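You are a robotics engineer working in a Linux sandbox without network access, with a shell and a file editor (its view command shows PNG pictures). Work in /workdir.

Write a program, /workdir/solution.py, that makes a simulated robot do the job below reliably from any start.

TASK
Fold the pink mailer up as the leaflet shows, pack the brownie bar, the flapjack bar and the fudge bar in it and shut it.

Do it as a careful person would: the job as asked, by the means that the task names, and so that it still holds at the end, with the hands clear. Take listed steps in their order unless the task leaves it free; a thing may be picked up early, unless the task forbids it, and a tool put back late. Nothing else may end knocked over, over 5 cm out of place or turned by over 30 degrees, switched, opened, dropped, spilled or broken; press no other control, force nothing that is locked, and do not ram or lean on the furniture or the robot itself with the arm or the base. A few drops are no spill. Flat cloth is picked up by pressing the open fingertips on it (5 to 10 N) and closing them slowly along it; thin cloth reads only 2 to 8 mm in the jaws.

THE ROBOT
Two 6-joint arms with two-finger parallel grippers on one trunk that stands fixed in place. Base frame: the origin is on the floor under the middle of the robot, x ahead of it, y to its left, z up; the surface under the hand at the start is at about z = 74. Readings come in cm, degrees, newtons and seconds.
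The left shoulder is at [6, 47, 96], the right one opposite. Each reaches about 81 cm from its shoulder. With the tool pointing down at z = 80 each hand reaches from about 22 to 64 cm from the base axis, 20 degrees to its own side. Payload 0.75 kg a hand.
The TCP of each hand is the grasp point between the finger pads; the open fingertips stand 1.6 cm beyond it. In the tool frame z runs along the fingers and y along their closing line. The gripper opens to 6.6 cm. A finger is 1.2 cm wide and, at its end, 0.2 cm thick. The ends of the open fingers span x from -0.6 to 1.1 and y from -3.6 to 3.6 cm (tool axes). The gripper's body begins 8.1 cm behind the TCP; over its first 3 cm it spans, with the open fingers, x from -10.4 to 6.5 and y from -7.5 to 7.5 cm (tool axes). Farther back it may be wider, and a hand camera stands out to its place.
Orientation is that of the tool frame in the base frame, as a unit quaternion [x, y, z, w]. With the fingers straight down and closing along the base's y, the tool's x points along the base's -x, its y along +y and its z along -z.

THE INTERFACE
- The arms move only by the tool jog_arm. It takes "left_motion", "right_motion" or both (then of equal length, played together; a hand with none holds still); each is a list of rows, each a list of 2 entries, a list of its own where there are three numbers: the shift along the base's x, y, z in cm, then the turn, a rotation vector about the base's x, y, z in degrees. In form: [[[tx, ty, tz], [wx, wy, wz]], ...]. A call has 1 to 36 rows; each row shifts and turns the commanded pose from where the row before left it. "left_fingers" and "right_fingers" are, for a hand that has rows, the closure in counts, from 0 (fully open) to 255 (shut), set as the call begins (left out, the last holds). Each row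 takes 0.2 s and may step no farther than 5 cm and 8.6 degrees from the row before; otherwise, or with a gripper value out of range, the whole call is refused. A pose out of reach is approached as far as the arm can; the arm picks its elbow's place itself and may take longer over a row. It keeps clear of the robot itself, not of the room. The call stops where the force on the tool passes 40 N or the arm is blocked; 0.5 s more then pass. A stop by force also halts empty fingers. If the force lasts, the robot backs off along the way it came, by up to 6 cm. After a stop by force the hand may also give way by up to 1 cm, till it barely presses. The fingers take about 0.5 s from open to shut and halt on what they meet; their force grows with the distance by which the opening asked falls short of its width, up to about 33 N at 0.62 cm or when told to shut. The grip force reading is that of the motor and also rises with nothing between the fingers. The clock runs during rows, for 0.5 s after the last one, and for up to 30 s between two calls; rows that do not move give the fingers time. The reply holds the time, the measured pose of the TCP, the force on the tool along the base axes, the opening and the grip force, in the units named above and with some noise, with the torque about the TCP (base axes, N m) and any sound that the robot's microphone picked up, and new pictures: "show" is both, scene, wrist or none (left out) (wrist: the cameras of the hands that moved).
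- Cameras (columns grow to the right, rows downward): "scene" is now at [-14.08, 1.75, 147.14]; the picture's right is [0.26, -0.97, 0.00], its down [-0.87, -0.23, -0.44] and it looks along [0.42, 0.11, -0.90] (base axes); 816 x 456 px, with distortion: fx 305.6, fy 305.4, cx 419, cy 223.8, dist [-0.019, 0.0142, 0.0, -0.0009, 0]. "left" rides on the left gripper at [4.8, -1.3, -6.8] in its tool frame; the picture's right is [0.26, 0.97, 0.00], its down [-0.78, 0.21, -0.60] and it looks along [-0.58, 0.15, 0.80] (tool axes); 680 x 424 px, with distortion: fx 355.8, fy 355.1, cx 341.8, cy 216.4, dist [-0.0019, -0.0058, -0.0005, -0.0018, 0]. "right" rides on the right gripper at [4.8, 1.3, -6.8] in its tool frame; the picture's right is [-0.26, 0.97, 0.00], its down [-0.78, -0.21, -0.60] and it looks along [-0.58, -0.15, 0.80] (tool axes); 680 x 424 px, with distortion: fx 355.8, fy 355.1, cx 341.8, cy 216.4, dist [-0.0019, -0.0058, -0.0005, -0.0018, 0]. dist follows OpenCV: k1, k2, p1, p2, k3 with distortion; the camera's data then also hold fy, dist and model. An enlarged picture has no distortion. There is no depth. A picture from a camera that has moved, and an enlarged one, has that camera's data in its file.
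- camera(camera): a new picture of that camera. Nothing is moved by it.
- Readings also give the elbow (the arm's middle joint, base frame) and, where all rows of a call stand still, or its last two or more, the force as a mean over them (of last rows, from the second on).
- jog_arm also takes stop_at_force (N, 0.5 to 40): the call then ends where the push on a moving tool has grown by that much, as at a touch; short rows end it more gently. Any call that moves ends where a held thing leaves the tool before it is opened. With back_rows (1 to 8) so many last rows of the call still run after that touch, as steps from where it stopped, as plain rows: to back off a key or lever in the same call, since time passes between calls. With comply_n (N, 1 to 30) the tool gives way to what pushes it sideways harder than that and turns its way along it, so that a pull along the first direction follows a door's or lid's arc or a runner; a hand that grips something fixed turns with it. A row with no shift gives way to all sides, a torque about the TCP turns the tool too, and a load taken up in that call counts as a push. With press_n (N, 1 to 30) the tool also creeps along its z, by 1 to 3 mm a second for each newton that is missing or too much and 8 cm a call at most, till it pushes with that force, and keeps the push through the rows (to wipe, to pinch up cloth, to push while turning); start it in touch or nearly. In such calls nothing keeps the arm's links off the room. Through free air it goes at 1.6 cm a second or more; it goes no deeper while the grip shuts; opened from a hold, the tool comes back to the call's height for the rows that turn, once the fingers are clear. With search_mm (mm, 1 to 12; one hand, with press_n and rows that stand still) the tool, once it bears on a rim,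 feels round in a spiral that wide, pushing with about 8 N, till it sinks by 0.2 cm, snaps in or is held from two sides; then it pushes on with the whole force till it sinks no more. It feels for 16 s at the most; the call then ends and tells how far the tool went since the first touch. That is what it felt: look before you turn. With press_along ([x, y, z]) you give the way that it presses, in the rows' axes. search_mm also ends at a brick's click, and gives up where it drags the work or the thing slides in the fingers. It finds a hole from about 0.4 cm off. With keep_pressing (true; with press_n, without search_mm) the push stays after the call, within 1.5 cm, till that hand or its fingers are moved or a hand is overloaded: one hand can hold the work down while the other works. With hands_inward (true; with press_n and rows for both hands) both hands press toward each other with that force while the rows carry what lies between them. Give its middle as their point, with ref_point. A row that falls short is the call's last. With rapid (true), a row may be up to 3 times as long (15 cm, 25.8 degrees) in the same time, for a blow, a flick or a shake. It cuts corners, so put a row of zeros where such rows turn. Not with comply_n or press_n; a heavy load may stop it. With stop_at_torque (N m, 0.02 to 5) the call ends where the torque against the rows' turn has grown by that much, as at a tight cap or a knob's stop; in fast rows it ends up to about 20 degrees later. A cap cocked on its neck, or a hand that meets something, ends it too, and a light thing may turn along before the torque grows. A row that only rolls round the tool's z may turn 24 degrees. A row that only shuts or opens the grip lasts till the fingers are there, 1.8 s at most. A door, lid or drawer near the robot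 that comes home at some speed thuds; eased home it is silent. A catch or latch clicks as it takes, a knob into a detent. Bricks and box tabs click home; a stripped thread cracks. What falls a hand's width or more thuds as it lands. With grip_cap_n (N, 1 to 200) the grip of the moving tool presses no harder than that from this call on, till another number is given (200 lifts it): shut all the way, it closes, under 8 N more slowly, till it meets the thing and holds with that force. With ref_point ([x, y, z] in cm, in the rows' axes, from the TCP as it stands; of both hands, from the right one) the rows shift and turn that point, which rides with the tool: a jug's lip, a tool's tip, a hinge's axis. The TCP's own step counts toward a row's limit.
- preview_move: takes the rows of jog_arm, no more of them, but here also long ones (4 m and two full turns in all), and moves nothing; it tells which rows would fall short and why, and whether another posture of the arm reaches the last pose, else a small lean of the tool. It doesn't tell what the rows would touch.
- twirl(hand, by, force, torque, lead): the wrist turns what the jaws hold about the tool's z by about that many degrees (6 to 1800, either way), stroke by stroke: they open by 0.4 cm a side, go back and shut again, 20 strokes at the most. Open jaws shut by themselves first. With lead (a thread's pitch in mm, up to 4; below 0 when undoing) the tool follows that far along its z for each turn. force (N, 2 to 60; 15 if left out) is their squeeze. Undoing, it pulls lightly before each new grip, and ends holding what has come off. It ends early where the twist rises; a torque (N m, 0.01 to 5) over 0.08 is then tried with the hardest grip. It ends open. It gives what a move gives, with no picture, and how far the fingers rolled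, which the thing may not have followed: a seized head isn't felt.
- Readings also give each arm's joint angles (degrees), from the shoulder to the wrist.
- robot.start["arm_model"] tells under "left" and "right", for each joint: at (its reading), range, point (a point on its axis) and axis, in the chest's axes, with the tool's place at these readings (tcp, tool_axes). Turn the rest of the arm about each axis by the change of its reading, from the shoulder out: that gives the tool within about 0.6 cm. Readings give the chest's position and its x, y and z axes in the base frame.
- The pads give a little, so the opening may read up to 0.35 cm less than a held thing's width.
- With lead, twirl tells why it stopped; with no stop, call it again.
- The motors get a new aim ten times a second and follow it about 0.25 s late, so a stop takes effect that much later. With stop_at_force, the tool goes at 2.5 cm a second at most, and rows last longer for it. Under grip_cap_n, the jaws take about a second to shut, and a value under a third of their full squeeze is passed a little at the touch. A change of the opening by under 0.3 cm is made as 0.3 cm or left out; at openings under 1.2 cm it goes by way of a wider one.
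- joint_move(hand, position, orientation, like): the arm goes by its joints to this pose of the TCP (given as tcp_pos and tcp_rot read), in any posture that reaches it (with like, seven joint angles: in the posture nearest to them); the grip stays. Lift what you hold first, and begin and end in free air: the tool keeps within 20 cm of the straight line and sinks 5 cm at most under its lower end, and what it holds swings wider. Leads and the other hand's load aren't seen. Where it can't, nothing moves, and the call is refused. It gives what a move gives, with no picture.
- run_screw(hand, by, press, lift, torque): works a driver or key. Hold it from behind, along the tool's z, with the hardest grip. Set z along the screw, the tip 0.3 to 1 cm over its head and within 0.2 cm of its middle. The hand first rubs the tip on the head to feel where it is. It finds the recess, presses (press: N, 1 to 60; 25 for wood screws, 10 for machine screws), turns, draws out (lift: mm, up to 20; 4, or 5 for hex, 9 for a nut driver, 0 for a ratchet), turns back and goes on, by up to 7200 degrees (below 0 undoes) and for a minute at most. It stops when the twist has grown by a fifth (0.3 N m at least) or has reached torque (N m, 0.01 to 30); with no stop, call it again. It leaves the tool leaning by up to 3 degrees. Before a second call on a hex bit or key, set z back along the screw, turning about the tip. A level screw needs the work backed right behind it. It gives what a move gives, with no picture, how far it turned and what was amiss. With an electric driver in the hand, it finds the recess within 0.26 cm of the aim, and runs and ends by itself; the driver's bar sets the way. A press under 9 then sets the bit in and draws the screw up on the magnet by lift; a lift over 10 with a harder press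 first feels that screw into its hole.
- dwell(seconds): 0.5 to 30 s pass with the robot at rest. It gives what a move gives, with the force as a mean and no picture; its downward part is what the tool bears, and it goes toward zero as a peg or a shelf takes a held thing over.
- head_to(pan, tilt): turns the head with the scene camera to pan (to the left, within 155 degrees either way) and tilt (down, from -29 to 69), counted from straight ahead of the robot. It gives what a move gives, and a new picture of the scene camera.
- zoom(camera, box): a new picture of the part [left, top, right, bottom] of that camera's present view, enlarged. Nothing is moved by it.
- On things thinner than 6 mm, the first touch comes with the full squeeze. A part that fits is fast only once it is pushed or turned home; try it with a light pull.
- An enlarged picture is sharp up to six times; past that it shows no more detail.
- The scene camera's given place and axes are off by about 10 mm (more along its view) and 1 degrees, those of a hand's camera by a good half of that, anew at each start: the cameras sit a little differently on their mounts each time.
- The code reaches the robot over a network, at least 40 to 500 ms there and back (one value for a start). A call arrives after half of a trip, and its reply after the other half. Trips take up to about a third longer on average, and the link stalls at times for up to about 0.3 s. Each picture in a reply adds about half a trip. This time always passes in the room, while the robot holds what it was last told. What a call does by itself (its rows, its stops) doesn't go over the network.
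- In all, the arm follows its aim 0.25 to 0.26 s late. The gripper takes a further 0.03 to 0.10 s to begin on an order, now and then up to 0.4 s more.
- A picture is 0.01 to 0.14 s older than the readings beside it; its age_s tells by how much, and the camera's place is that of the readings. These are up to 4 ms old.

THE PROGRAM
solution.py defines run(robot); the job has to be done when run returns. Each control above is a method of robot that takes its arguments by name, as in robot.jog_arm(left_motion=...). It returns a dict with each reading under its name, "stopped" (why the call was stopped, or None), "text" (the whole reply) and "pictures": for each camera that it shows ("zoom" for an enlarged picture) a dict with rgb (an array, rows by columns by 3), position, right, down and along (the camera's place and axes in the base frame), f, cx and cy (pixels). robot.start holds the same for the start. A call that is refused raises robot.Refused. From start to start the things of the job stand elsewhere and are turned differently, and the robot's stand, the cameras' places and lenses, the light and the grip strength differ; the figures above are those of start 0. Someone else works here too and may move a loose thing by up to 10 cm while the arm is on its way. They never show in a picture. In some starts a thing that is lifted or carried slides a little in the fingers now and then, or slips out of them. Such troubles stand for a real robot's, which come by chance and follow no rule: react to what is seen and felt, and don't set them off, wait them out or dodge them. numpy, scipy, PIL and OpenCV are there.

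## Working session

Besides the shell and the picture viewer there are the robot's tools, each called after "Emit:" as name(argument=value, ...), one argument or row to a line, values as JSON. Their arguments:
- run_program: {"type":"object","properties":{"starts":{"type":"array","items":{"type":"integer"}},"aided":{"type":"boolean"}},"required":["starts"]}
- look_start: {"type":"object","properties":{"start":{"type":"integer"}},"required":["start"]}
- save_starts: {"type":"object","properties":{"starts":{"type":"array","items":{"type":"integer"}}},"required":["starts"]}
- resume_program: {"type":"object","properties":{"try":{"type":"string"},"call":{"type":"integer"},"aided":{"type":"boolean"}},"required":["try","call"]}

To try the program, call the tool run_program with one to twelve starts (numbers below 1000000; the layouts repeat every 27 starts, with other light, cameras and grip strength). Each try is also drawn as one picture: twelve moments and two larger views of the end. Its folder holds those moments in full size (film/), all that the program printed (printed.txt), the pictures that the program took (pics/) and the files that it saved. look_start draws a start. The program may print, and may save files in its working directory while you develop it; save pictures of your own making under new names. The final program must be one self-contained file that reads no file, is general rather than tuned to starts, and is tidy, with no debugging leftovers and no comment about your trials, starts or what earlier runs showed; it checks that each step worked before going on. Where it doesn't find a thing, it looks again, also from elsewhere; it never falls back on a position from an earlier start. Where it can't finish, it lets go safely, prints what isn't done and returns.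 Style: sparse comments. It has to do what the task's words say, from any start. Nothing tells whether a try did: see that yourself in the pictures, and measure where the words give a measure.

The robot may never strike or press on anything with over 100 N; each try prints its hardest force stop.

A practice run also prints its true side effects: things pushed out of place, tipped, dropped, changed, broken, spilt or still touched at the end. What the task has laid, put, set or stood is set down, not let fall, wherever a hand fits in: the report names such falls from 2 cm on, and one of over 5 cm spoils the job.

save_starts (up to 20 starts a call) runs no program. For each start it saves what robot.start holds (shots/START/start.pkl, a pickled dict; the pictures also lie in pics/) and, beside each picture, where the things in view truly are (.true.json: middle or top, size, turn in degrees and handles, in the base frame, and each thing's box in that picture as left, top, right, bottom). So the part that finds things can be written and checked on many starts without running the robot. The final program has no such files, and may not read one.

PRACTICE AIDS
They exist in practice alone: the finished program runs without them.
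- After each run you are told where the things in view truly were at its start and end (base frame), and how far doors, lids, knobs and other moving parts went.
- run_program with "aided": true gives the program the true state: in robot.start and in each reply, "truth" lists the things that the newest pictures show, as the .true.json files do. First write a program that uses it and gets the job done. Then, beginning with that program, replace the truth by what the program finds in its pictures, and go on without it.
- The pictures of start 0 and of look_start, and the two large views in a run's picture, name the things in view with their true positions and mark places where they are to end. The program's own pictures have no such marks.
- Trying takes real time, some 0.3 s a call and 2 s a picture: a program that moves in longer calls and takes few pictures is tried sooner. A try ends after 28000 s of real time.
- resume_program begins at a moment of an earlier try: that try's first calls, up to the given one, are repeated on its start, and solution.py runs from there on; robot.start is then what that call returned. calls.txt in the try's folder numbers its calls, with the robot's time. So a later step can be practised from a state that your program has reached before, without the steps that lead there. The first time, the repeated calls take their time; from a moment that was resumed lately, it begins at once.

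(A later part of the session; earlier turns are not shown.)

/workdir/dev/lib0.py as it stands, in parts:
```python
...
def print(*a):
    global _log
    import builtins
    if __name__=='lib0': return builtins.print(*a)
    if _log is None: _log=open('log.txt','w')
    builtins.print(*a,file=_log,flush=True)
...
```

```bash
cd /workdir; cat dev/p1_geom.py; cat dev/p2_vision.py
```

```text
"""Folds the pink mailer as its leaflet shows, packs the three bars and shuts it.

Lengths are in cm and angles in degrees. The mailer's own frame has its origin under the middle
of its floor, X toward the lid, Y to the left and Z up.
"""
import itertools

import cv2
import numpy as np
from scipy.ndimage import map_coordinates, uniform_filter1d
from scipy.optimize import least_squares
from scipy.spatial.transform import Rotation

SIDE = {'left': 1, 'right': -1}
TABLE = 74.0
CARD = 0.15
OPEN = 6.6
TIP = np.array([0.25, 0.0, 1.6])
DOWN = np.diag([-1.0, 1.0, -1.0])


class Trouble(Exception):
    """A step that could not be brought to its end."""


# ---------------------------------------------------------------- geometry

def vec(*v):
    return np.array(v, float)


def unit(v):
    return np.asarray(v, float) / np.linalg.norm(v)


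def sind(a):
    return np.sin(np.radians(a))


def cosd(a):
    return np.cos(np.radians(a))


def rx(a):
    c, s = cosd(a), sind(a)
    return np.array([[1, 0, 0], [0, c, -s], [0, s, c]])


def ry(a):
    c, s = cosd(a), sind(a)
    return np.array([[c, 0, s], [0, 1, 0], [-s, 0, c]])


def rz(a):
    c, s = cosd(a), sind(a)
    return np.array([[c, -s, 0], [s, c, 0], [0, 0, 1]])


def turn(w):
    return cv2.Rodrigues(np.radians(np.asarray(w, float)))[0]


def turn_of(R):
    return Rotation.from_matrix(R).as_rotvec(degrees=True)


def wrap(a, period=360):
    return (a + period / 2) % period - period / 2


def tool_axes(z, y):
    """The tool's axes with the fingers along z and closing as nearly as may be along y."""
    z = unit(z)
    y = unit(np.asarray(y, float) - z * np.dot(y, z))
    return np.c_[np.cross(y, z), y, z]


# ---------------------------------------------------------------- the arms' kinematics

UPPER, UPPER_BEND, FORE, HAND = 30.585, 11.23, 30.0, 19.97
FLANGE = ry(-90) @ DOWN
JOINT_RANGE = np.array([[-175, 175], [-104, 70], [2, 178], [-175, 175], [-105, 126], [-175, 175]], float)


def forward(hand, q):
    """TCP position and axes, and a point on each joint's axis with that axis."""
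    s = SIDE[hand]
    shoulder = vec(6, 47 * s, 96)
    R = rz(-s * q[0])
    axes = [vec(0, 0, -s), R[:, 1], R[:, 1]]
    elbow = shoulder + UPPER * (R @ ry(q[1] + UPPER_BEND))[:, 2]
    R = R @ ry(q[1] + q[2] - 90)
    wrist = elbow + FORE * R[:, 0]
    axes.append(-s * R[:, 0])
    R = R @ rx(-s * q[3]) @ ry(q[4])
    axes += [R[:, 1], -s * R[:, 0]]
    points = np.array([shoulder, shoulder, elbow, elbow, wrist, wrist])
    return wrist + HAND * R[:, 0], R @ rx(-s * q[5]) @ FLANGE, points, np.array(axes)


def inverse(hand, p, R, near):
    """Joint angles for a TCP pose, in the posture nearest to the angles given."""
    s = SIDE[hand]
    w = p - HAND * R[:, 2] - vec(6, 47 * s, 96)
    d = np.linalg.norm(w)
    rise = np.degrees(np.arcsin(w[2] / d))
    a = np.degrees(np.arccos(np.clip((UPPER ** 2 + d * d - FORE ** 2) / (2 * UPPER * d), -1, 1)))
    b = np.degrees(np.arccos(np.clip((FORE ** 2 + d * d - UPPER ** 2) / (2 * FORE * d), -1, 1)))
    q0, q1 = -s * np.degrees(np.arctan2(w[1], w[0])), 90 - rise - a - UPPER_BEND
    q2 = b - rise + 90 - q1
    M = (rz(-s * q0) @ ry(q1 + q2 - 90)).T @ R @ FLANGE.T
    pitch = np.degrees(np.arccos(np.clip(M[0, 0], -1, 1)))
    roll1 = -s * np.degrees(np.arctan2(M[1, 0], -M[2, 0]))
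    roll2 = -s * np.degrees(np.arctan2(M[0, 1], M[0, 2]))
    wrists = [vec(near[3] + wrap(roll1 + k - near[3]), p, near[5] + wrap(roll2 + k - near[5]))
              for k, p in ((0, pitch), (180, -pitch))]
    return np.r_[q0, q1, q2, min(wrists, key=lambda c: np.abs(c - near[3:]).sum())]


# ---------------------------------------------------------------- the mailer

def mirrored(half):
    return half + [(x, -y) for x, y in reversed(half)]


def make_panels():
    """name: (parent, a point on the crease, the crease's axis, outline in the flat blank)."""
    panels = {
        'floor': (None, None, None, mirrored([(-6.1, 9.58), (6.1, 9.58)])),
        'front': ('floor', (-6.1, 0), (0, 1), mirrored([(-11.4, 0.3), (-12.4, 1.1), (-12.4, 9.35), (-6.1, 9.35)])),
        'back': ('floor', (6.1, 0), (0, -1), mirrored([(6.1, 9.35), (12.49, 9.35)])),
        'lid': ('back', (12.49, 0), (0, -1), mirrored([(12.49, 8.75), (24.42, 8.75)])),
        'tuck': ('lid', (24.42, 0), (0, -1),
                 mirrored([(24.42, 8.36), (28.2, 8.36), (29.1, 8.17), (29.75, 7.7), (30.2, 7.0), (30.37, 6.1)])),
    }
    ear = [(6.25, 9.35), (6.25, 14.6), (6.6, 14.95), (10.65, 14.95), (12.0, 12.45), (12.27, 9.35)]
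    for hand, s in SIDE.items():
        for name, parent, y, outline in (
                ('outer', 'floor', 9.58, [(-6.12, 9.58), (-6.12, 15.97), (6.12, 15.97), (6.12, 9.58)]),
                ('top', hand + ' outer', 15.97, [(-5.82, 15.97), (-5.8, 16.47), (5.8, 16.47), (5.82, 15.97)]),
                ('inner', hand + ' top', 16.47, [(-5.8, 16.47), (-5.52, 22.6), (5.52, 22.6), (5.8, 16.47)]),
                ('back ear', 'back', 9.35, ear),
                ('front ear', 'front', 9.35, [(-x, y) for x, y in reversed(ear)]),
                ('wing', 'lid', 8.75, [(12.56, 8.75), (12.96, 10.18), (13.84, 11.43), (14.85, 12.46),
                                       (17.72, 14.35), (22.0, 14.35), (23.87, 8.75)])):
            panels[f'{hand} {name}'] = (parent, (0, s * y), (s, 0), [(x, s * y) for x, y in outline[::s]])
    return panels


PANELS = make_panels()


def rim_samples(outline, spacing=0.7):
    """Points along a panel's outline and the outward direction at each."""
    corners = np.c_[outline, np.zeros(len(outline))]
    points, outward = [], []
    for a, b in zip(corners, np.roll(corners, -1, 0)):
        n = int(np.linalg.norm(b - a) / spacing)
        points += [a + (b - a) * (k + 0.5) / n for k in range(n)]
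        outward += [np.cross(vec(0, 0, 1), unit(b - a))] * n
    return np.array(points), np.array(outward)


RIMS = {name: rim_samples(panel[3]) for name, panel in PANELS.items()}


class Mailer:
    """Where the mailer lies and how far each crease is folded."""

    def __init__(self, x, y, yaw, folds=None):
        self.x, self.y, self.yaw = x, y, yaw
        self.folds = dict.fromkeys(list(PANELS)[1:], 0.0) | (folds or {})

    def changed(self, shift=(0, 0, 0), folds=None):
        return Mailer(self.x + shift[0], self.y + shift[1], self.yaw + shift[2], self.folds | (folds or {}))

    @property
    def axes(self):
        return rz(self.yaw)

    def to_base(self, p):
        return vec(self.x, self.y, TABLE) + np.asarray(p, float) @ self.axes.T

    def from_base(self, p):
        return (np.asarray(p, float) - vec(self.x, self.y, TABLE)) @ self.axes

    def frames(self):
        """For each panel the turn and shift that take it from the flat blank to the base frame."""
        frames = {'floor': (self.axes, vec(self.x, self.y, TABLE + CARD / 2))}
        for name, (parent, pivot, axis, _) in PANELS.items():
            if parent:
                R, t = frames[parent]
                fold, pivot = turn(vec(*axis, 0) * self.folds[name]), vec(*pivot, 0)
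                frames[name] = (R @ fold, t + R @ (pivot - fold @ pivot))
        return frames

    def outlines(self):
        return {name: np.array(PANELS[name][3]) @ R[:, :2].T + t for name, (R, t) in self.frames().items()}

    def rim(self, eye):
        """The rims of the faces that are turned toward the eye, with their outward directions."""
        points, outward = [], []
        for name, (R, t) in self.frames().items():
            p = RIMS[name][0] @ R.T + t
            points.append(p + R[:, 2] * CARD / 2 * np.sign(R[:, 2] @ (eye - p[0])))
            outward.append(RIMS[name][1] @ R.T)
        return np.concatenate(points), np.concatenate(outward)


# ---------------------------------------------------------------- pictures

class Lens:
    """A camera's place (its axes are right, down and along) and its projection."""

    def __init__(self, position, axes, focal, centre, dist):
        self.position, self.axes, self.focal, self.centre, self.dist = position, axes, focal, centre, dist

    @staticmethod
    def of(pic):
        axes = Rotation.from_matrix(np.c_[pic['right'], pic['down'], pic['along']]).as_matrix()
        dist = pic.get('dist')
        return Lens(vec(*pic['position']), axes, vec(pic['f'], pic.get('fy') or pic['f']),
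                    vec(pic['cx'], pic['cy']), np.zeros(5) if dist is None else vec(*dist))

    def placed(self, position, axes):
        return Lens(position, axes, self.focal, self.centre, self.dist)

    def nudged(self, x):
        return self.placed(self.position + x[:3], turn(x[3:6]) @ self.axes)

    def depth(self, points):
        return (points - self.position) @ self.axes[:, 2]

    def project(self, points):
        p = (np.atleast_2d(points) - self.position) @ self.axes
        x, y = np.clip(p[:, :2] / np.maximum(p[:, 2:], 0.5), -50, 50).T
        k1, k2, p1, p2, k3 = self.dist
        r2 = np.minimum(x * x + y * y, 3.0)
        gain = 1 + r2 * (k1 + r2 * (k2 + r2 * k3))
        bent = np.c_[x * gain + 2 * p1 * x * y + p2 * (r2 + 2 * x * x), y * gain + p1 * (r2 + 2 * y * y) + 2 * p2 * x * y]
        return bent * self.focal + self.centre

    def on_level(self, pixels, z):
        """Where the rays through these pixels meet the height z."""
        K = np.array([[self.focal[0], 0, self.centre[0]], [0, self.focal[1], self.centre[1]], [0, 0, 1]])
        xy = cv2.undistortPoints(np.asarray(pixels, float).reshape(-1, 1, 2), K, self.dist).reshape(-1, 2)
        rays = np.c_[xy, np.ones(len(xy))] @ self.axes.T
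        return self.position + rays * ((z - self.position[2]) / np.minimum(rays[:, 2:], -1e-3))


def ramp(v, low, high):
    return np.clip((v - low) / (high - low), 0, 1)


class Picture:
    """A picture with maps of what looks like pink card, like wood and like the black robot."""

    def __init__(self, pic):
        self.rgb = np.asarray(pic['rgb'])
        self.lens = Lens.of(pic)
        self.size = vec(*self.rgb.shape[1::-1])
        smooth = cv2.GaussianBlur(self.rgb.astype(np.float32), (0, 0), 0.9)
        log = np.log(smooth + 8)
        self.red, self.blue = log[..., 0] - log[..., 1], log[..., 2] - log[..., 1]
        self.bright = smooth.max(2)
        self.pink = ramp(self.blue, -0.3, -0.14) * ramp(self.red, 0.08, 0.15) * ramp(self.bright, 55, 85)
        self.wood = ramp(-self.blue, 0.16, 0.26) * ramp(self.bright, 45, 70)

    def inside(self, pixels, margin=3):
        return ((pixels > margin) & (pixels < self.size - 1 - margin)).all(-1)


def sample(image, pixels):
    return map_coordinates(image, [pixels[..., 1], pixels[..., 0]], order=1, mode='nearest')


def fill(shape, lens, polygons):
    mask = np.zeros(shape, np.uint8)
    for polygon in polygons:
        if lens.depth(polygon).min() > 1:
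            cv2.fillPoly(mask, [np.round(lens.project(polygon) * 8).astype(np.int32)], 255, shift=3)
    return mask


def find_rim(picture, lens, mailer, reach):
    """Finds the mailer's silhouette within reach pixels of where it is expected.

    Returns the indices of the rim points that were found, their pixels and the normals there.
    """
    points, outward = mailer.rim(lens.position)
    along = np.roll(points, -1, 0) - points
    along = np.where(np.abs((outward * np.roll(outward, -1, 0)).sum(1, keepdims=True)) > 0.9999,
                     along, points - np.roll(points, 1, 0))
    pixels = lens.project(points)
    tangent = lens.project(points + 0.05 * along) - pixels
    normal = np.c_[-tangent[:, 1], tangent[:, 0]] / (np.linalg.norm(tangent, axis=1, keepdims=True) + 1e-9)
    normal *= np.sign((normal * (lens.project(points + 0.05 * outward) - pixels)).sum(1, keepdims=True))
    mask = fill(picture.pink.shape, lens, mailer.outlines().values())
    clear = (0.3 * lens.focal[0] / np.maximum(lens.depth(points), 1)).clip(3, 12)[:, None]
    free = (sample(mask, pixels + normal * clear) == 0) & (sample(mask, pixels + normal * 2 * clear) == 0)
    index = np.flatnonzero(free & picture.inside(pixels) & (lens.depth(points) > 3))
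    if not len(index):
        return index, np.zeros((0, 2)), np.zeros((0, 2))
    steps = np.arange(-reach - 10, reach + 10.1, 0.5)
    line = pixels[index, None] + steps[:, None] * normal[index, None]
    pink = uniform_filter1d(sample(picture.pink, line), 5, axis=1)
    wood = uniform_filter1d(sample(picture.wood, line) * picture.inside(line, 1), 7, axis=1)
    score = (np.roll(pink, 4, 1) - np.roll(pink, -4, 1)) * np.roll(pink, 8, 1) * np.maximum(
        np.roll(wood, -8, 1), np.roll(wood, -14, 1))
    score *= (np.abs(steps) <= reach)
    best = (score * (1 - 0.4 * np.abs(steps) / reach)).argmax(1)
    rows = np.arange(len(index))
    window = np.clip(best[:, None] + np.arange(-5, 6), 0, len(steps) - 1)
    weight = score[rows[:, None], window].clip(0) ** 2 + 1e-9
    offset = (weight * steps[window]).sum(1) / weight.sum(1)
    good = score[rows, best] > 0.45
    index = index[good]
    return index, pixels[index] + offset[good, None] * normal[index], normal[index]


def fit_rims(pictures, model, x, prior, reaches=(30, 16, 8, 4)):
    """Fits x so that the mailer's silhouette matches in all pictures.

    model(x) gives a (lens, mailer) for each picture and prior(x) further residuals. Returns x
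    and for each picture the count of rim points that agree.
    """
    def misses(x, found):
        return [((lens.project(mailer.rim(lens.position)[0][index]) - pixels) * normal).sum(1)
                for (lens, mailer), (index, pixels, normal) in zip(model(x), found)]

    for reach in reaches:
        found = [find_rim(picture, lens, mailer, reach) for picture, (lens, mailer) in zip(pictures, model(x))]
        scale = max(reach / 4, 1.0)

        def residuals(x):
            miss = np.concatenate(misses(x, found)) / scale
            return np.r_[np.sign(miss) * np.sqrt(np.log1p(miss * miss)), prior(x)]

        x = least_squares(residuals, x, max_nfev=12, xtol=1e-4, ftol=1e-4).x
    return x, [int((np.abs(miss) < 2).sum()) for miss in misses(x, found)]


def finger_outline():
    """Points on the silhouette of the open fingers as a hand's camera sees it, with tangents."""
    points, tangents = [], []
    for s in (1, -1):
        corners = np.array([(1.47, 1.63, -1.9), (0.75, 0.16, 1.6), (0.75, 0, 1.6), (-0.25, 0, 1.6), (-1.46, 0.32, -1.9)])
        corners[:, 1] = s * (corners[:, 1] + OPEN / 2)
        for a, b, n in zip(corners, corners[1:], (10, 2, 8, 10)):
            points += [a + (b - a) * (k + 0.5) / n for k in range(n)]
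            tangents += [s * (b - a)] * n
    return np.array(points), np.array(tangents)


def fit_mount(picture, lens):
    """Corrects a hand camera's place in its tool frame by where the open fingers show."""
    points, tangents = finger_outline()

    def expected(lens):
        pixels = lens.project(points)
        t = lens.project(points + 0.01 * tangents) - pixels
        return pixels, np.c_[-t[:, 1], t[:, 0]] / np.linalg.norm(t, axis=1, keepdims=True)

    blurred = cv2.GaussianBlur(np.log(picture.bright + 25), (0, 0), 3)
    normal = expected(lens)[1]
    shifts = np.array(list(itertools.product(np.arange(-1.8, 1.9, 0.2), repeat=3)))
    pixels = lens.project((points - shifts[:, None]).reshape(-1, 3)).reshape(len(shifts), -1, 2)
    contrast = (sample(blurred, pixels + 7 * normal) - sample(blurred, pixels - 7 * normal)).mean(1)
    x = np.r_[shifts[contrast.argmax()], 0, 0, 0]
    for reach in (16, 10, 6, 4):
        pixels, normal = expected(lens.nudged(x))
        steps = np.arange(-reach, reach + 0.1, 0.25)
        slope = np.gradient(sample(picture.bright, pixels[:, None] + steps[:, None] * normal[:, None]), axis=1)
        slope = uniform_filter1d(slope, 5, axis=1)
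        edge, seen = pixels + steps[slope.argmax(1), None] * normal, slope.max(1) > 1.2

        def residuals(x):
            return np.r_[((lens.nudged(x).project(points) - edge) * normal).sum(1)[seen] / 0.5, x[:3] / 0.5, x[3:] / 0.4]

        result = least_squares(residuals, x, loss='soft_l1', f_scale=2)
        x = result.x
    return lens.nudged(x), int((np.abs(result.fun[:-6]) < 3).sum())
```

```bash
cd /workdir; cat dev/lib0.py; cat dev/sheet.py; cat solution.py | tail -80
```

```text
import numpy as np, time
from scipy.spatial.transform import Rotation as Rot
np.set_printoptions(precision=2,suppress=True,linewidth=200)
_log=None
def print(*a):
    global _log
    import builtins
    if __name__=='lib0': return builtins.print(*a)
    if _log is None: _log=open('log.txt','w')
    builtins.print(*a,file=_log,flush=True)
DOWN=np.diag([-1.,1,-1])
def rz(a): return Rot.from_euler('z',a,degrees=True).as_matrix()
def ry(a): return Rot.from_euler('y',a,degrees=True).as_matrix()
def rx(a): return Rot.from_euler('x',a,degrees=True).as_matrix()
def rv(R): return Rot.from_matrix(R).as_rotvec(degrees=True)
class Rig:
    def __init__(s,robot):
        s.robot=robot; s.last=dict(robot.start)
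        s.cmd={h:s.pose(h) for h in('left','right')}
    def pose(s,h):
        return np.array(s.last[h+'_tcp_pos']),Rot.from_quat(s.last[h+'_tcp_rot']).as_matrix()
    def call(s,name,**k):
        r=getattr(s.robot,name)(**k); s.last.update(r); return r
    def go(s,step=3.,turn=6.,n=None,**k):
        T={h:k.pop(h) for h in('left','right') if h in k}
        T={h:(np.array(t[0],float),t[1] if t[1] is not None else s.cmd[h][1]) for h,t in T.items()}
        D={h:(t[0]-s.cmd[h][0],rv(t[1]@s.cmd[h][1].T)) for h,t in T.items()}
        n=n or int(max([1]+[max(np.ceil(np.linalg.norm(d)/step),np.ceil(np.linalg.norm(w)/turn)) for d,w in D.values()]))
        n=min(n,36)
        for h,(d,w) in D.items():
            k[h+'_motion']=[[list(map(float,d/n)),list(map(float,w/n))]]*n
            s.cmd[h]=T[h]
        r=s.call('jog_arm',**k)
        for h in T: s.rep(h,r)
        if r['stopped'] and 'now the measured' in r['stopped']:
            for h in T: s.cmd[h]=s.pose(h)
        elif r['stopped'] and "row's line" in r['stopped']:
            for h,(d,w) in D.items():
                if np.linalg.norm(d)>0:
                    u=d/np.linalg.norm(d); s.cmd[h]=(T[h][0]+u*((s.pose(h)[0]-T[h][0])@u),T[h][1])
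        for key in r:
            if 'out of reach' in key: print('!!',key,r[key])
        return r
    def rep(s,h,r=None):
        p,R=s.pose(h)
        print(f"t{s.last['time']:.1f}",h[0],p,'err',p-s.cmd[h][0],rv(R@s.cmd[h][1].T).round(1),'F',s.last[h+'_contact_force'],'w',s.last[h+'_grip_width'],s.last[h+'_grip_force'],(s.last.get('stopped') or '')[:18]+(s.last.get('stopped') or '')[28:70])
def frame(z,y):
    z=np.array(z,float);z/=np.linalg.norm(z);y=np.array(y,float);y=y-z*(y@z);y/=np.linalg.norm(y)
    return np.c_[np.cross(y,z),y,z]
def project(pic,P):
    d=np.atleast_2d(P)-np.array(pic['position'])
    z=d@np.array(pic['along']);x=d@np.array(pic['right'])/z;y=d@np.array(pic['down'])/z
    k=pic.get('dist')
    if k is not None:
        r2=x*x+y*y;s=1+k[0]*r2+k[1]*r2*r2+k[4]*r2**3
        x,y=x*s+2*k[2]*x*y+k[3]*(r2+2*x*x),y*s+k[2]*(r2+2*y*y)+2*k[3]*x*y
    return np.c_[pic['f']*x+pic['cx'],pic.get('fy',pic['f'])*y+pic['cy']]
SHORT={'front wall':'F','back wall':'B','lid':'Lid','tuck flap':'T','left front ear':'lfe','right front ear':'rfe','left back ear':'lbe','right back ear':'rbe','left outer wall':'lo','left wall top':'lt','left inner wall':'li','right outer wall':'ro','right wall top':'rt','right inner wall':'ri','left lid wing':'lw','right lid wing':'rw'}
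def truth(r):
    return {t['name']:t for t in r.get('truth',[])}
def angles(r,tag=''):
    T=truth(r); m=T.get('pink mailer')
    print('  ##',tag,(m['centre'],m['yaw']+90,m['tilt']) if m else None,' '.join(f"{v}={T['pink mailer '+k]['now']:.0f}" for k,v in SHORT.items() if 'pink mailer '+k in T))

def by(g,h,d,**k): return g.go(**{h:(g.cmd[h][0]+np.array(d,float),None)},**k)

def counts(w): return int(round(np.clip(255*(1-w/6.6),0,255)))
import sys,glob,os
from PIL import Image,ImageDraw
d=sys.argv[1]
if d=='.' or not os.path.isdir(d): d=sorted(glob.glob('/workdir/runs/*'))[-1] if d=='.' else sorted(glob.glob(f'/workdir/runs/*{d}*'))[-1]
pat=sys.argv[2].split(',') ; cols=int(sys.argv[3]) if len(sys.argv)>3 else 3
fs=sorted({f for p in pat for f in glob.glob(f'{d}/pics/*{p}*.png')+glob.glob(f'{d}/*{p}*.png') if not f.endswith('film.png')})
if len(sys.argv)>4: fs=eval('fs['+sys.argv[4]+']')
w=min(816,1600//cols)
ims=[Image.open(f).convert('RGB') for f in fs]
ims=[i.resize((w,int(i.height*w/i.width)),Image.LANCZOS) for i in ims]
h=max(i.height for i in ims)
W=Image.new('RGB',(w*cols,h*((len(ims)+cols-1)//cols)))
for k,(i,f) in enumerate(zip(ims,fs)):
    i=i.point(lambda v:255*(v/255)**0.75); ImageDraw.Draw(i).text((2,2),os.path.basename(f)[:-4],fill=(0,255,255),font_size=16); W.paste(i,(k%cols*w,k//cols*h))
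W.save('/tmp/m.png'); print(d,len(fs))
    if _log is None: _log=open('log.txt','w')
    builtins.print(*a,file=_log,flush=True)
DOWN=np.diag([-1.,1,-1])
def rz(a): return Rot.from_euler('z',a,degrees=True).as_matrix()
def ry(a): return Rot.from_euler('y',a,degrees=True).as_matrix()
def rx(a): return Rot.from_euler('x',a,degrees=True).as_matrix()
def rv(R): return Rot.from_matrix(R).as_rotvec(degrees=True)
class Rig:
    def __init__(s,robot):
        s.robot=robot; s.last=dict(robot.start)
        s.cmd={h:s.pose(h) for h in('left','right')}
    def pose(s,h):
        return np.array(s.last[h+'_tcp_pos']),Rot.from_quat(s.last[h+'_tcp_rot']).as_matrix()
    def call(s,name,**k):
        r=getattr(s.robot,name)(**k); s.last.update(r); return r
    def go(s,step=3.,turn=6.,n=None,**k):
        T={h:k.pop(h) for h in('left','right') if h in k}
        T={h:(np.array(t[0],float),t[1] if t[1] is not None else s.cmd[h][1]) for h,t in T.items()}
        D={h:(t[0]-s.cmd[h][0],rv(t[1]@s.cmd[h][1].T)) for h,t in T.items()}
        n=n or int(max([1]+[max(np.ceil(np.linalg.norm(d)/step),np.ceil(np.linalg.norm(w)/turn)) for d,w in D.values()]))
        n=min(n,36)
        for h,(d,w) in D.items():
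            k[h+'_motion']=[[list(map(float,d/n)),list(map(float,w/n))]]*n
            s.cmd[h]=T[h]
        r=s.call('jog_arm',**k)
        for h in T: s.rep(h,r)
        if r['stopped'] and 'now the measured' in r['stopped']:
            for h in T: s.cmd[h]=s.pose(h)
        elif r['stopped'] and "row's line" in r['stopped']:
            for h,(d,w) in D.items():
                if np.linalg.norm(d)>0:
                    u=d/np.linalg.norm(d); s.cmd[h]=(T[h][0]+u*((s.pose(h)[0]-T[h][0])@u),T[h][1])
        for key in r:
            if 'out of reach' in key: print('!!',key,r[key])
        return r
    def rep(s,h,r=None):
        p,R=s.pose(h)
        print(f"t{s.last['time']:.1f}",h[0],p,'err',p-s.cmd[h][0],rv(R@s.cmd[h][1].T).round(1),'F',s.last[h+'_contact_force'],'w',s.last[h+'_grip_width'],s.last[h+'_grip_force'],(s.last.get('stopped') or '')[:18]+(s.last.get('stopped') or '')[28:70])
def frame(z,y):
    z=np.array(z,float);z/=np.linalg.norm(z);y=np.array(y,float);y=y-z*(y@z);y/=np.linalg.norm(y)
    return np.c_[np.cross(y,z),y,z]
def project(pic,P):
    d=np.atleast_2d(P)-np.array(pic['position'])
    z=d@np.array(pic['along']);x=d@np.array(pic['right'])/z;y=d@np.array(pic['down'])/z
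    k=pic.get('dist')
    if k is not None:
        r2=x*x+y*y;s=1+k[0]*r2+k[1]*r2*r2+k[4]*r2**3
        x,y=x*s+2*k[2]*x*y+k[3]*(r2+2*x*x),y*s+k[2]*(r2+2*y*y)+2*k[3]*x*y
    return np.c_[pic['f']*x+pic['cx'],pic.get('fy',pic['f'])*y+pic['cy']]
SHORT={'front wall':'F','back wall':'B','lid':'Lid','tuck flap':'T','left front ear':'lfe','right front ear':'rfe','left back ear':'lbe','right back ear':'rbe','left outer wall':'lo','left wall top':'lt','left inner wall':'li','right outer wall':'ro','right wall top':'rt','right inner wall':'ri','left lid wing':'lw','right lid wing':'rw'}
def truth(r):
    return {t['name']:t for t in r.get('truth',[])}
def angles(r,tag=''):
    T=truth(r); m=T.get('pink mailer')
    print('  ##',tag,(m['centre'],m['yaw']+90,m['tilt']) if m else None,' '.join(f"{v}={T['pink mailer '+k]['now']:.0f}" for k,v in SHORT.items() if 'pink mailer '+k in T))

def by(g,h,d,**k): return g.go(**{h:(g.cmd[h][0]+np.array(d,float),None)},**k)

def counts(w): return int(round(np.clip(255*(1-w/6.6),0,255)))
import pickle
def run(robot):
    g=Rig(robot); D=[]; rng=np.random.default_rng(1)
    def rec(r): D.append((dict(g.cmd),{k:v for k,v in r.items()}))
    rec(g.go(left=([30,38,100],DOWN),right=([30,-38,100],DOWN)))
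    r=g.call('head_to',pan=0,tilt=52); pic=r['pictures']['scene']; rec(r)
    m=truth(robot.start)['pink mailer']; B=rz(m['yaw']+90); C=np.array(m['centre'][:2]+[74.])
    for p,w in (([8,0,0],120),([-3,12,0],65),([-3,-12,0],65),([20,0,0],65)):
        c=project(pic,C+B@np.array(p))[0]
        rec(g.call('zoom',camera='scene',box=[int(c[0]-w),int(c[1]-w*.62),int(c[0]+w),int(c[1]+w*.62)]))
    for i in range(26):
        T={}
        for h,s in (('left',1),('right',-1)):
            if i%3==0 or i==1:
                p=np.array([rng.uniform(28,40),s*rng.uniform(11,20)-2,rng.uniform(81,93)])
                R=rx(-s*rng.uniform(0,40))@ry(rng.uniform(-15,10))@rz(rng.uniform(-40,40)+(0 if i<14 else s*90))@DOWN
            else:
                p=g.cmd[h][0]+rng.normal(0,1,3)*[1,1,.7]; R=Rot.from_rotvec(rng.normal(0,3,3),degrees=True).as_matrix()@g.cmd[h][1]
            T[h]=(p,R)
        rec(g.go(**T,show='wrist' if i%3!=2 else 'none'))
    pickle.dump((dict(robot.start),D),open('out.pkl','wb'))
```

View /workdir/start0/pics/000_scene.png

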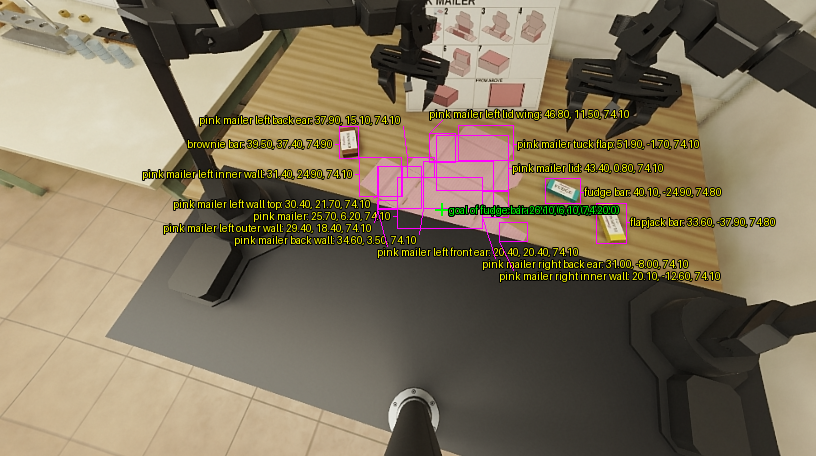

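```bash
cd /workdir; ls runs/011_start11 runs/010_start7 runs/010_start7/*; cat runs/010_start7/log.txt; cat shots/7/pics/000_scene.true.json | python3 -m json.tool | head -150
```

```text
runs/010_start7/calls.txt
runs/010_start7/film.png
runs/010_start7/log.txt
runs/010_start7/printed.txt
runs/010_start7/solution.py

runs/010_start7:
calls.txt
film
film.png
log.txt
pics
printed.txt
solution.py

runs/010_start7/film:
00_0s.png
01_6s.png
02_12s.png
03_18s.png
04_23s.png
05_29s.png
06_34s.png
07_39s.png
08_45s.png
09_51s.png
10_56s.png
11_58s.png

runs/010_start7/pics:
000_left.json
000_left.png
000_right.json
000_right.png
000_scene.json
000_scene.png
006_right.json
006_right.png
008_right.json
008_right.png
009_right.json
009_right.png
010_right.json
010_right.png
011_right.json
011_right.png
012_right.json
012_right.png
014_right.json
014_right.png
015_right.json
015_right.png
016_right.json
016_right.png
017_right.json
017_right.png
021_right.json
021_right.png
023_right.json
023_right.png
024_right.json
024_right.png
025_right.json
025_right.png
026_right.json
026_right.png
028_right.json
028_right.png
029_right.json
029_right.png
030_right.json
030_right.png
031_right.json
031_right.png
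033_right.json
033_right.png
037_right.json
037_right.png
038_right.json
038_right.png
039_right.json
039_right.png
040_right.json
040_right.png
041_right.json
041_right.png
043_right.json
043_right.png
044_right.json
044_right.png
045_right.json
045_right.png
046_right.json
046_right.png
048_right.json
048_right.png

runs/011_start11:
calls.txt
film
film.png
log.txt
out.pkl
pics
printed.txt
solution.py
t2.2 l [34.03  7.31 79.  ] err [-0.35  0.14  0.61] [-0.4 -0.2  0. ] F [0.6, -0.9, 3.9] w 0.0 21.6 
t4.1 l [33.98  7.18 75.53] err [-0.4   0.01  1.14] [-1.   0.1  0.4] F [-6.4, 8.7, 15.0] w 0.0 21.5 
TILT 8
t6.3 r [ 32.98 -18.02  78.63] err [ 0.34 -0.3   0.57] [ 0.4 -0.5 -0.6] F [1.8, 0.5, 3.6] w 6.6 0.1 
t10.7 r [ 32.77 -17.97  76.08] err [ 0.13 -0.25  1.52] [ 0.2 -0.5 -0.6] F [-1.0, -0.2, -0.3] w 6.58 0.0 stopped in row 19 d): the force on the tool changed by as mu
t11.9 r [ 32.8  -17.96  76.07] err [ 0.16 -0.24  0.99] [ 0.4 -0.5 -0.7] F [-4.6, -6.0, 22.4] w 6.6 0.2 
t13.3 r [ 32.79 -18.29  76.  ] err [ 0.15 -0.57  0.98] [ 0.1 -0.2 -1. ] F [-6.5, -8.5, 28.5] w 5.96 4.3 
  ##  ([34.0, 2.0, 74.1], -4.0, 0) F=0 B=0 lfe=0 rfe=0 lbe=0 rbe=0 lo=0 lt=-0 ro=0 rt=0 ri=0
t14.6 r [ 32.78 -18.68  75.9 ] err [ 0.14 -0.96  0.93] [-0.3  0.  -1.2] F [-8.8, -13.5, 28.4] w 5.14 5.4 
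  ##  ([34.0, 2.0, 74.1], -4.0, 0) F=0 B=-0 lfe=0 rfe=0 lbe=0 rbe=0 lo=0 lt=-0 ro=0 rt=0 ri=0
t15.9 r [ 32.8  -18.99  75.83] err [ 0.16 -1.27  0.92] [-0.6  0.3 -1.2] F [-10.4, -15.9, 34.2] w 4.5 6.9 
  ##  ([34.0, 2.0, 74.1], -4.0, 0) F=0 B=-0 lfe=0 rfe=0 lbe=0 rbe=0 lo=0 lt=-0 ro=0 rt=0 ri=0
t16.8 r [ 32.76 -19.25  75.82] err [ 0.12 -1.53  0.96] [-1.   0.6 -1.5] F [-2.5, -2.5, 0.7] w 3.97 0.1 stopped in row 1 (): the force on the tool passed its limit 
  ##  ([34.0, 2.1, 74.1], -4.0, 0) F=0 B=-0 lfe=0 rfe=0 lbe=0 rbe=0 lo=0 lt=-0 ro=0 rt=0 ri=0
t18.1 r [ 32.51 -19.49  76.66] err [-0.25 -0.39 -0.66] [-0.8  0.6  0. ] F [0.6, -0.2, -6.0] w 3.98 0.0 
  ##  ([34.0, 2.0, 74.1], -4.0, 0) F=0 B=-0 lfe=0 rfe=0 lbe=0 rbe=0 lo=0 lt=-0 ro=-0 rt=0 ri=0
t19.4 r [ 32.5  -19.42  77.55] err [-0.26 -0.47 -0.77] [-0.8  0.7  0. ] F [0.4, -1.8, -5.6] w 3.98 0.0 
  ##  ([34.0, 2.0, 74.1], -4.0, 0) F=0 B=-0 lfe=0 rfe=0 lbe=0 rbe=0 lo=0 lt=-0 ro=-0 rt=0 ri=0
t20.7 r [ 32.54 -19.25  78.55] err [-0.22 -0.45 -0.77] [-0.9  0.7  0.2] F [0.4, -1.1, -6.7] w 3.98 0.1 
  ##  ([34.0, 2.0, 74.1], -4.0, 0) F=0 B=-0 lfe=0 rfe=0 lbe=0 rbe=0 lo=0 lt=-0 ro=-0 rt=0 ri=0
t22.0 r [ 32.61 -19.05  79.56] err [-0.15 -0.4  -0.76] [-0.9  0.7  0. ] F [0.4, -1.0, -7.3] w 3.98 0.1 
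  ##  ([34.0, 2.0, 74.1], -4.0, 0) F=0 B=-0 lfe=0 rfe=0 lbe=0 rbe=0 lo=0 lt=-0 ro=-0 rt=0 ri=0
t23.4 r [ 32.72 -22.31  80.01] err [-0.04  0.34 -0.31] [-0.3  0.4  0.1] F [5.7, 6.8, -4.4] w 6.59 0.1 
  ##  ([34.0, 2.0, 74.1], -4.0, 0) F=0 B=-0 lfe=0 lbe=0 rbe=0 lo=0 lt=-0 li=-0 ro=-0 rt=0 ri=0
TILT 25
t25.1 r [ 32.75 -17.95  79.19] err [0.16 0.51 0.3 ] [ 0.5 -0.7  0.2] F [-0.4, 1.3, 3.5] w 6.59 0.0 
t27.5 r [ 32.59 -18.2   78.04] err [-0.    0.26  2.65] [ 0.1 -0.2  0.3] F [-1.4, 0.1, -2.4] w 6.59 0.1 stopped in row 9 (): the force on the tool changed by as muc
t28.8 r [ 32.69 -18.08  77.47] err [0.1  0.38 0.43] [ 0.4 -0.3 -0.1] F [-0.9, -0.2, 4.3] w 6.59 0.1 
t30.1 r [ 32.66 -18.12  77.27] err [0.07 0.34 0.4 ] [ 0.4 -0.3  0.1] F [-1.9, -1.1, 5.1] w 5.78 0.1 
  ##  ([34.0, 2.0, 74.1], -4.0, 0) F=0 B=-0 lfe=0 rfe=0 lbe=0 rbe=0 lo=0 lt=-0 ro=-0 rt=0 ri=0
t31.4 r [ 32.78 -18.13  77.17] err [0.19 0.33 0.47] [ 0.3 -0.5 -0.5] F [0.7, 1.3, 4.5] w 4.99 0.1 
  ##  ([34.0, 2.0, 74.1], -4.0, 0) F=0 B=-0 lfe=0 rfe=0 lbe=0 rbe=0 lo=-0 lt=-0 ro=-0 rt=0 ri=0
t32.8 r [ 32.8  -18.15  76.96] err [0.21 0.31 0.43] [ 0.3 -0.6 -0.4] F [0.1, 0.4, 4.0] w 4.19 0.0 
  ##  ([34.0, 2.0, 74.1], -4.0, 0) F=0 B=-0 lfe=0 rfe=0 lbe=0 rbe=0 lo=-0 lt=-0 ro=-0 rt=0 ri=0
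t34.1 r [ 32.7  -18.11  76.8 ] err [0.11 0.35 0.44] [ 0.5 -0.6  0.2] F [-1.4, 1.3, 4.1] w 3.38 0.0 
  ##  ([34.0, 2.0, 74.1], -4.0, 0) F=0 B=-0 lfe=0 rfe=0 lbe=0 rbe=0 lo=-0 lt=-0 ro=-0 rt=0 ri=0
t35.4 r [ 32.43 -18.32  77.36] err [-0.16 -0.01 -0.5 ] [-0.1  0.4  0.3] F [2.6, 0.7, -7.0] w 3.38 0.0 
  ##  ([34.0, 2.0, 74.1], -4.0, 0) F=0 B=-0 lfe=0 rfe=0 lbe=0 rbe=0 lo=-0 lt=-0 ro=-0 rt=0 ri=0
t36.7 r [ 32.46 -18.35  78.4 ] err [-0.13 -0.19 -0.46] [-0.1  0.3  0.1] F [2.5, 0.9, -7.0] w 3.38 0.1 
  ##  ([34.0, 2.0, 74.1], -4.0, 0) F=0 B=-0 lfe=0 rfe=0 lbe=0 rbe=0 lo=-0 lt=-0 ro=-0 rt=0 ri=0
t38.0 r [ 32.38 -18.39  79.26] err [-0.21 -0.38 -0.6 ] [-0.5  0.5 -0.2] F [-0.6, -1.0, -6.5] w 3.38 0.1 
  ##  ([34.0, 2.0, 74.1], -4.0, 0) F=0 B=-0 lfe=0 rfe=0 lbe=0 rbe=0 lo=-0 lt=-0 ro=-0 rt=0 ri=0
t39.4 r [ 32.39 -18.18  80.32] err [-0.2  -0.32 -0.54] [-0.5  0.6 -0.1] F [-0.4, -2.0, -6.5] w 3.38 0.1 
  ##  ([34.0, 2.0, 74.1], -4.0, 0) F=0 B=-0 lfe=0 rfe=0 lbe=0 rbe=0 lo=-0 lt=-0 ro=-0 rt=0 ri=0
t40.7 r [ 32.57 -21.45  80.71] err [-0.02  0.41 -0.15] [-0.   0.   0.1] F [6.8, 5.0, -4.6] w 6.59 0.1 
  ##  ([34.0, 2.0, 74.1], -4.0, 0) F=0 B=-0 lfe=0 lbe=0 rbe=0 lo=-0 lt=-0 li=0 ro=-0 rt=0 ri=0
TILT 45
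t42.4 r [ 32.72 -19.03  79.97] err [0.21 0.56 0.43] [ 0.2 -0.7 -0.4] F [0.6, 1.8, 4.2] w 6.59 0.0 
t45.2 r [ 32.44 -19.27  78.42] err [-0.07  0.32  2.38] [ 0.1  0.1 -0.4] F [2.3, 1.1, -6.0] w 6.59 0.1 stopped in row 11 d): the force on the tool changed by as mu
t46.5 r [ 32.53 -19.28  77.92] err [0.02 0.31 0.5 ] [ 0.3 -0.3 -0.6] F [-2.2, 0.7, 4.6] w 6.59 0.0 
t47.6 r [ 32.51 -19.29  77.59] err [-0.    0.3   0.45] [ 0.4 -0.3 -0.7] F [-2.1, -1.3, 5.4] w 5.78 0.1 
  ##  ([34.0, 2.0, 74.1], -4.0, 0) F=0 B=-0 lfe=0 rfe=0 lbe=0 rbe=0 lo=-0 lt=-0 ro=-0 rt=0 ri=-0
t48.9 r [ 32.46 -19.34  77.39] err [-0.05  0.25  0.54] [ 0.2 -0.2 -0.7] F [-4.5, -1.0, 4.6] w 4.99 0.0 
  ##  ([34.0, 2.0, 74.1], -4.0, 0) F=0 B=-0 lfe=0 rfe=0 lbe=0 rbe=0 lo=-0 lt=-0 ro=-0 rt=0 ri=-0
t50.0 r [ 32.39 -19.34  77.02] err [-0.12  0.25  0.45] [ 0.3  0.  -0.6] F [-4.0, -2.0, 4.9] w 4.19 0.0 
  ##  ([34.0, 2.0, 74.1], -4.0, 0) F=0 B=-0 lfe=0 rfe=0 lbe=0 rbe=0 lo=-0 lt=-0 ro=-0 rt=0 ri=-0
t51.1 r [ 32.34 -19.32  76.73] err [-0.17  0.27  0.44] [ 0.4  0.1 -0.4] F [-4.3, -1.4, 6.3] w 3.38 0.0 
  ##  ([34.0, 2.0, 74.1], -4.0, 0) F=0 B=-0 lfe=0 rfe=0 lbe=0 rbe=0 lo=-0 lt=-0 ro=-0 rt=0 ri=-0
t52.4 r [ 32.39 -19.29  77.71] err [-0.12  0.15 -0.08] [ 0.2  0.5 -0.4] F [1.3, 1.0, -8.1] w 3.38 0.0 
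  ##  ([34.0, 2.0, 74.1], -4.0, 0) F=0 B=-0 lfe=0 rfe=0 lbe=0 rbe=0 lo=0 lt=-0 ro=0 rt=-0 ri=0
t53.7 r [ 32.57 -19.28  78.64] err [ 0.06  0.01 -0.15] [ 0.1  0.5 -0.6] F [2.6, -0.2, -8.6] w 3.38 0.0 
  ##  ([34.0, 2.0, 74.1], -4.0, 0) F=0 B=-0 lfe=0 rfe=0 lbe=0 rbe=0 lo=0 lt=-0 ro=0 rt=-0 ri=0
t55.0 r [ 32.57 -19.13  79.61] err [ 0.06  0.01 -0.18] [ 0.1  0.5 -0.6] F [2.7, -0.7, -7.5] w 3.38 0.1 
  ##  ([34.0, 2.0, 74.1], -4.0, 0) F=0 B=-0 lfe=0 lbe=0 rbe=0 lo=0 lt=-0 li=-0 ro=0 rt=-0 ri=0
t56.4 r [ 32.62 -19.08  80.58] err [ 0.11 -0.09 -0.21] [ 0.1  0.5 -0.6] F [2.1, -0.2, -7.8] w 3.38 0.1 
  ##  ([34.0, 2.0, 74.1], -4.0, 0) F=0 B=-0 lfe=0 lbe=0 rbe=0 lo=0 lt=-0 li=-0 ro=0 rt=-0 ri=0
t57.7 r [ 32.5  -22.51  80.89] err [-0.01  0.48  0.1 ] [ 0.1  0.5 -0.8] F [5.6, 3.1, -6.7] w 6.59 0.0 
  ##  ([34.0, 2.0, 74.1], -4.0, 0) F=0 B=-0 lfe=0 lbe=0 rbe=0 lo=0 lt=-0 li=-0 ro=0 rt=-0 ri=0
{
    "time_s": 0.0,
    "things": [
        {
            "name": "pink mailer",
            "centre": [
                33.8,
                2.4,
                74.1
            ],
            "size": [
                19.1,
                12.2,
                0.2
            ],
            "yaw": -94.0,
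            "tilt": 0,
            "foot_top_z": [
                74.0,
                74.2
            ],
            "box": [
                301,
                297,
                387,
                360
            ]
        },
        {
            "name": "brownie bar",
            "centre": [
                50.7,
                26.0,
                74.9
            ],
            "size": [
                10.0,
                4.5,
                1.8
            ],
            "yaw": 96.0,
            "tilt": 0,
            "foot_top_z": [
                74.0,
                75.8
            ],
            "box": [
                216,
                277,
                262,
                307
            ]
        },
        {
            "name": "pink mailer inside",
            "top": [
                34.2,
                2.3,
                74.2
            ],
            "size": [
                15.2,
                9.6
            ],
            "yaw": -94.0
        },
        {
            "name": "flapjack bar",
            "centre": [
                54.9,
                -37.2,
                74.8
            ],
            "size": [
                10.5,
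                4.0,
                1.7
            ],
            "yaw": 18.0,
            "tilt": 0,
            "foot_top_z": [
                74.0,
                75.7
            ],
            "box": [
                455,
                215,
                483,
                242
            ]
        },
        {
            "name": "fudge bar",
            "centre": [
                46.4,
                -27.8,
                74.8
            ],
            "size": [
                8.5,
                3.5,
                1.7
            ],
            "yaw": 9.0,
            "tilt": 0,
            "foot_top_z": [
                74.0,
                75.7
            ],
            "box": [
                433,
                241,
                459,
                270
            ]
        },
        {
            "name": "pink mailer right inner wall",
            "centre": [
                32.4,
                -17.2,
                74.1
            ],
            "handles": [
                [
                    32.3,
                    -19.6,
                    74.1
                ]
            ],
            "moves": "turns",
            "axis": [
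                -1.0,
                0.07,
                0.0
            ],
            "pivot": [
                32.7,
                -14.1,
                74.1
            ],
            "now": 0.0,
            "shut_open": [
                90.0,
                0.0
            ],
            "box": [
                407,
                288,
                443,
```

```bash
cd /workdir; ls -la /tmp/*.pkl /tmp/*.py 2>/dev/null; nproc; python3 - <<'E'
import json,glob
for s in range(27):
    t={x['name']:x for x in json.load(open(f'shots/{s}/pics/000_scene.true.json'))['things']}
    m=t.get('pink mailer')
    print(s, m and (m['centre'][:2], round((m['yaw']+90+180)%360-180)), [(k[:3],t[k]['centre'],t[k]['yaw']) for k in t if k.endswith(' bar') and 'goal' not in k])
E
```

```text
-rw-r--r-- 1 agent agent 6381 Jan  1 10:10 /tmp/cal.pkl
-rw-r--r-- 1 agent agent 1221 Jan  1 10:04 /tmp/e.py
-rw-r--r-- 1 agent agent  930 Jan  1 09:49 /tmp/geo.py
-rw-r--r-- 1 agent agent 1066 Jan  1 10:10 /tmp/v.py
2
0 ([25.7, 6.2], -17) [('bro', [39.5, 37.4, 74.9], 27.0), ('fla', [33.6, -37.9, 74.8], 20.0), ('fud', [40.1, -24.9, 74.8], -104.0)]
1 ([34.3, -11.7], -22) [('bro', [39.5, 32.1, 74.9], 153.0), ('fla', [47.2, -37.2, 75.0], -130.0), ('fud', [58.1, -20.1, 75.0], -29.0)]
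2 ([29.2, -6.9], 22) [('bro', [45.2, 19.4, 74.9], -161.0), ('fla', [35.4, -36.8, 74.8], 104.0), ('fud', [52.0, -30.3, 74.8], 87.0)]
3 ([36.8, 16.3], 34) [('bro', [31.9, 46.1, 74.9], 117.0), ('fla', [50.1, -15.9, 74.8], 162.0), ('fud', [43.4, -27.1, 74.8], -95.0)]
4 ([25.2, 0.2], -5) [('bro', [33.1, 34.6, 74.9], 55.0), ('fla', [35.8, -26.6, 74.8], 179.0), ('fud', [47.6, -18.9, 75.0], 137.0)]
5 ([31.8, -8.1], -25) [('bro', [26.3, 37.7, 74.9], 118.0), ('fla', [29.7, -34.9, 74.8], 12.0), ('fud', [46.3, -32.6, 74.8], 177.0)]
6 ([31.2, -0.8], 4) [('bro', [56.0, 23.0, 74.9], -68.0), ('fla', [53.2, -33.4, 74.8], 135.0), ('fud', [59.8, -19.0, 74.8], -169.0)]
7 ([33.8, 2.4], -4) [('bro', [50.7, 26.0, 74.9], 96.0), ('fla', [54.9, -37.2, 74.8], 18.0), ('fud', [46.4, -27.8, 74.8], 9.0)]
8 ([29.8, 2.3], 11) [('bro', [38.6, 27.3, 74.9], 161.0), ('fla', [41.4, -35.1, 74.8], 124.0), ('fud', [54.3, -29.8, 74.8], 83.0)]
9 ([31.4, 3.8], 15) [('bro', [32.2, 31.6, 74.9], 130.0), ('fla', [35.5, -30.1, 74.8], 137.0), ('fud', [57.6, -27.2, 74.8], 104.0)]
10 ([26.4, -2.3], -37) [('bro', [39.7, 29.3, 74.9], 136.0), ('fla', [40.9, -33.9, 74.8], -155.0), ('fud', [52.1, -22.7, 75.0], 171.0)]
11 ([36.3, -4.7], -21) [('bro', [36.4, 24.6, 74.9], -60.0), ('fla', [29.1, -39.4, 74.8], -120.0), ('fud', [48.6, -40.4, 74.8], 114.0)]
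12 ([27.5, 1.3], -3) [('bro', [35.1, 45.7, 74.9], 27.0), ('fla', [27.0, -39.9, 74.8], -95.0), ('fud', [33.5, -23.6, 74.8], 15.0)]
13 ([28.7, -1.1], 20) [('bro', [37.5, 31.0, 74.9], 131.0), ('fla', [36.9, -34.5, 74.8], -138.0), ('fud', [48.4, -26.7, 74.8], 156.0)]
14 ([28.9, 7.9], 25) [('bro', [42.4, 36.8, 74.9], 113.0), ('fla', [62.9, -17.4, 74.8], 74.0), ('fud', [45.5, -16.8, 74.8], 137.0)]
15 ([32.6, 3.0], 39) [('bro', [51.0, 45.6, 74.9], 58.0), ('fla', [28.1, -21.7, 74.8], 17.0), ('fud', [53.0, -24.1, 74.8], 138.0)]
16 ([32.0, 8.6], -22) [('bro', [44.8, 34.6, 74.9], 21.0), ('fla', [46.6, -20.8, 74.8], -102.0), ('fud', [57.2, -24.1, 74.8], 69.0)]
17 ([27.2, -13.8], -23) [('bro', [42.0, 21.6, 74.9], 102.0), ('fla', [54.1, -42.4, 74.8], 173.0), ('fud', [60.4, -26.1, 74.8], -35.0)]
18 ([31.1, -3.2], 32) [('bro', [34.8, 39.9, 74.9], -109.0), ('fla', [23.6, -31.4, 74.8], -111.0), ('fud', [40.8, -41.4, 74.8], -129.0)]
19 ([30.0, 3.8], 7) [('bro', [39.4, 37.9, 74.9], -100.0), ('fla', [40.5, -20.6, 75.0], 111.0), ('fud', [53.7, -21.9, 74.8], -69.0)]
20 ([30.0, -2.4], -28) [('bro', [31.0, 36.0, 74.9], -20.0), ('fla', [59.7, -36.7, 74.8], -135.0), ('fud', [45.4, -31.5, 74.8], -164.0)]
21 ([32.4, 3.3], 29) [('bro', [44.3, 33.4, 74.9], 172.0), ('fla', [26.4, -38.1, 74.8], 157.0), ('fud', [50.9, -30.5, 74.8], -180.0)]
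22 ([34.3, -6.2], -23) [('bro', [41.7, 41.4, 74.9], -107.0), ('fla', [48.6, -22.2, 75.0], 106.0), ('fud', [54.8, -33.7, 74.8], -38.0)]
23 ([28.8, 3.7], 19) [('bro', [48.0, 34.9, 74.9], 63.0), ('fla', [36.5, -31.2, 74.8], -165.0), ('fud', [59.4, -33.4, 74.8], 93.0)]
24 ([31.9, 10.7], 1) [('bro', [52.4, 31.0, 74.9], -16.0), ('fla', [30.3, -30.9, 74.8], 49.0), ('fud', [53.6, -15.0, 74.8], 139.0)]
25 ([27.3, -6.3], -10) [('bro', [37.2, 28.0, 74.9], -38.0), ('fla', [34.8, -40.2, 74.8], -144.0), ('fud', [51.7, -24.6, 74.8], -144.0)]
26 ([31.5, -3.0], 3) [('bro', [32.6, 32.6, 74.9], 144.0), ('fla', [30.5, -34.2, 74.8], 31.0), ('fud', [51.3, -31.8, 74.8], 109.0)]
```

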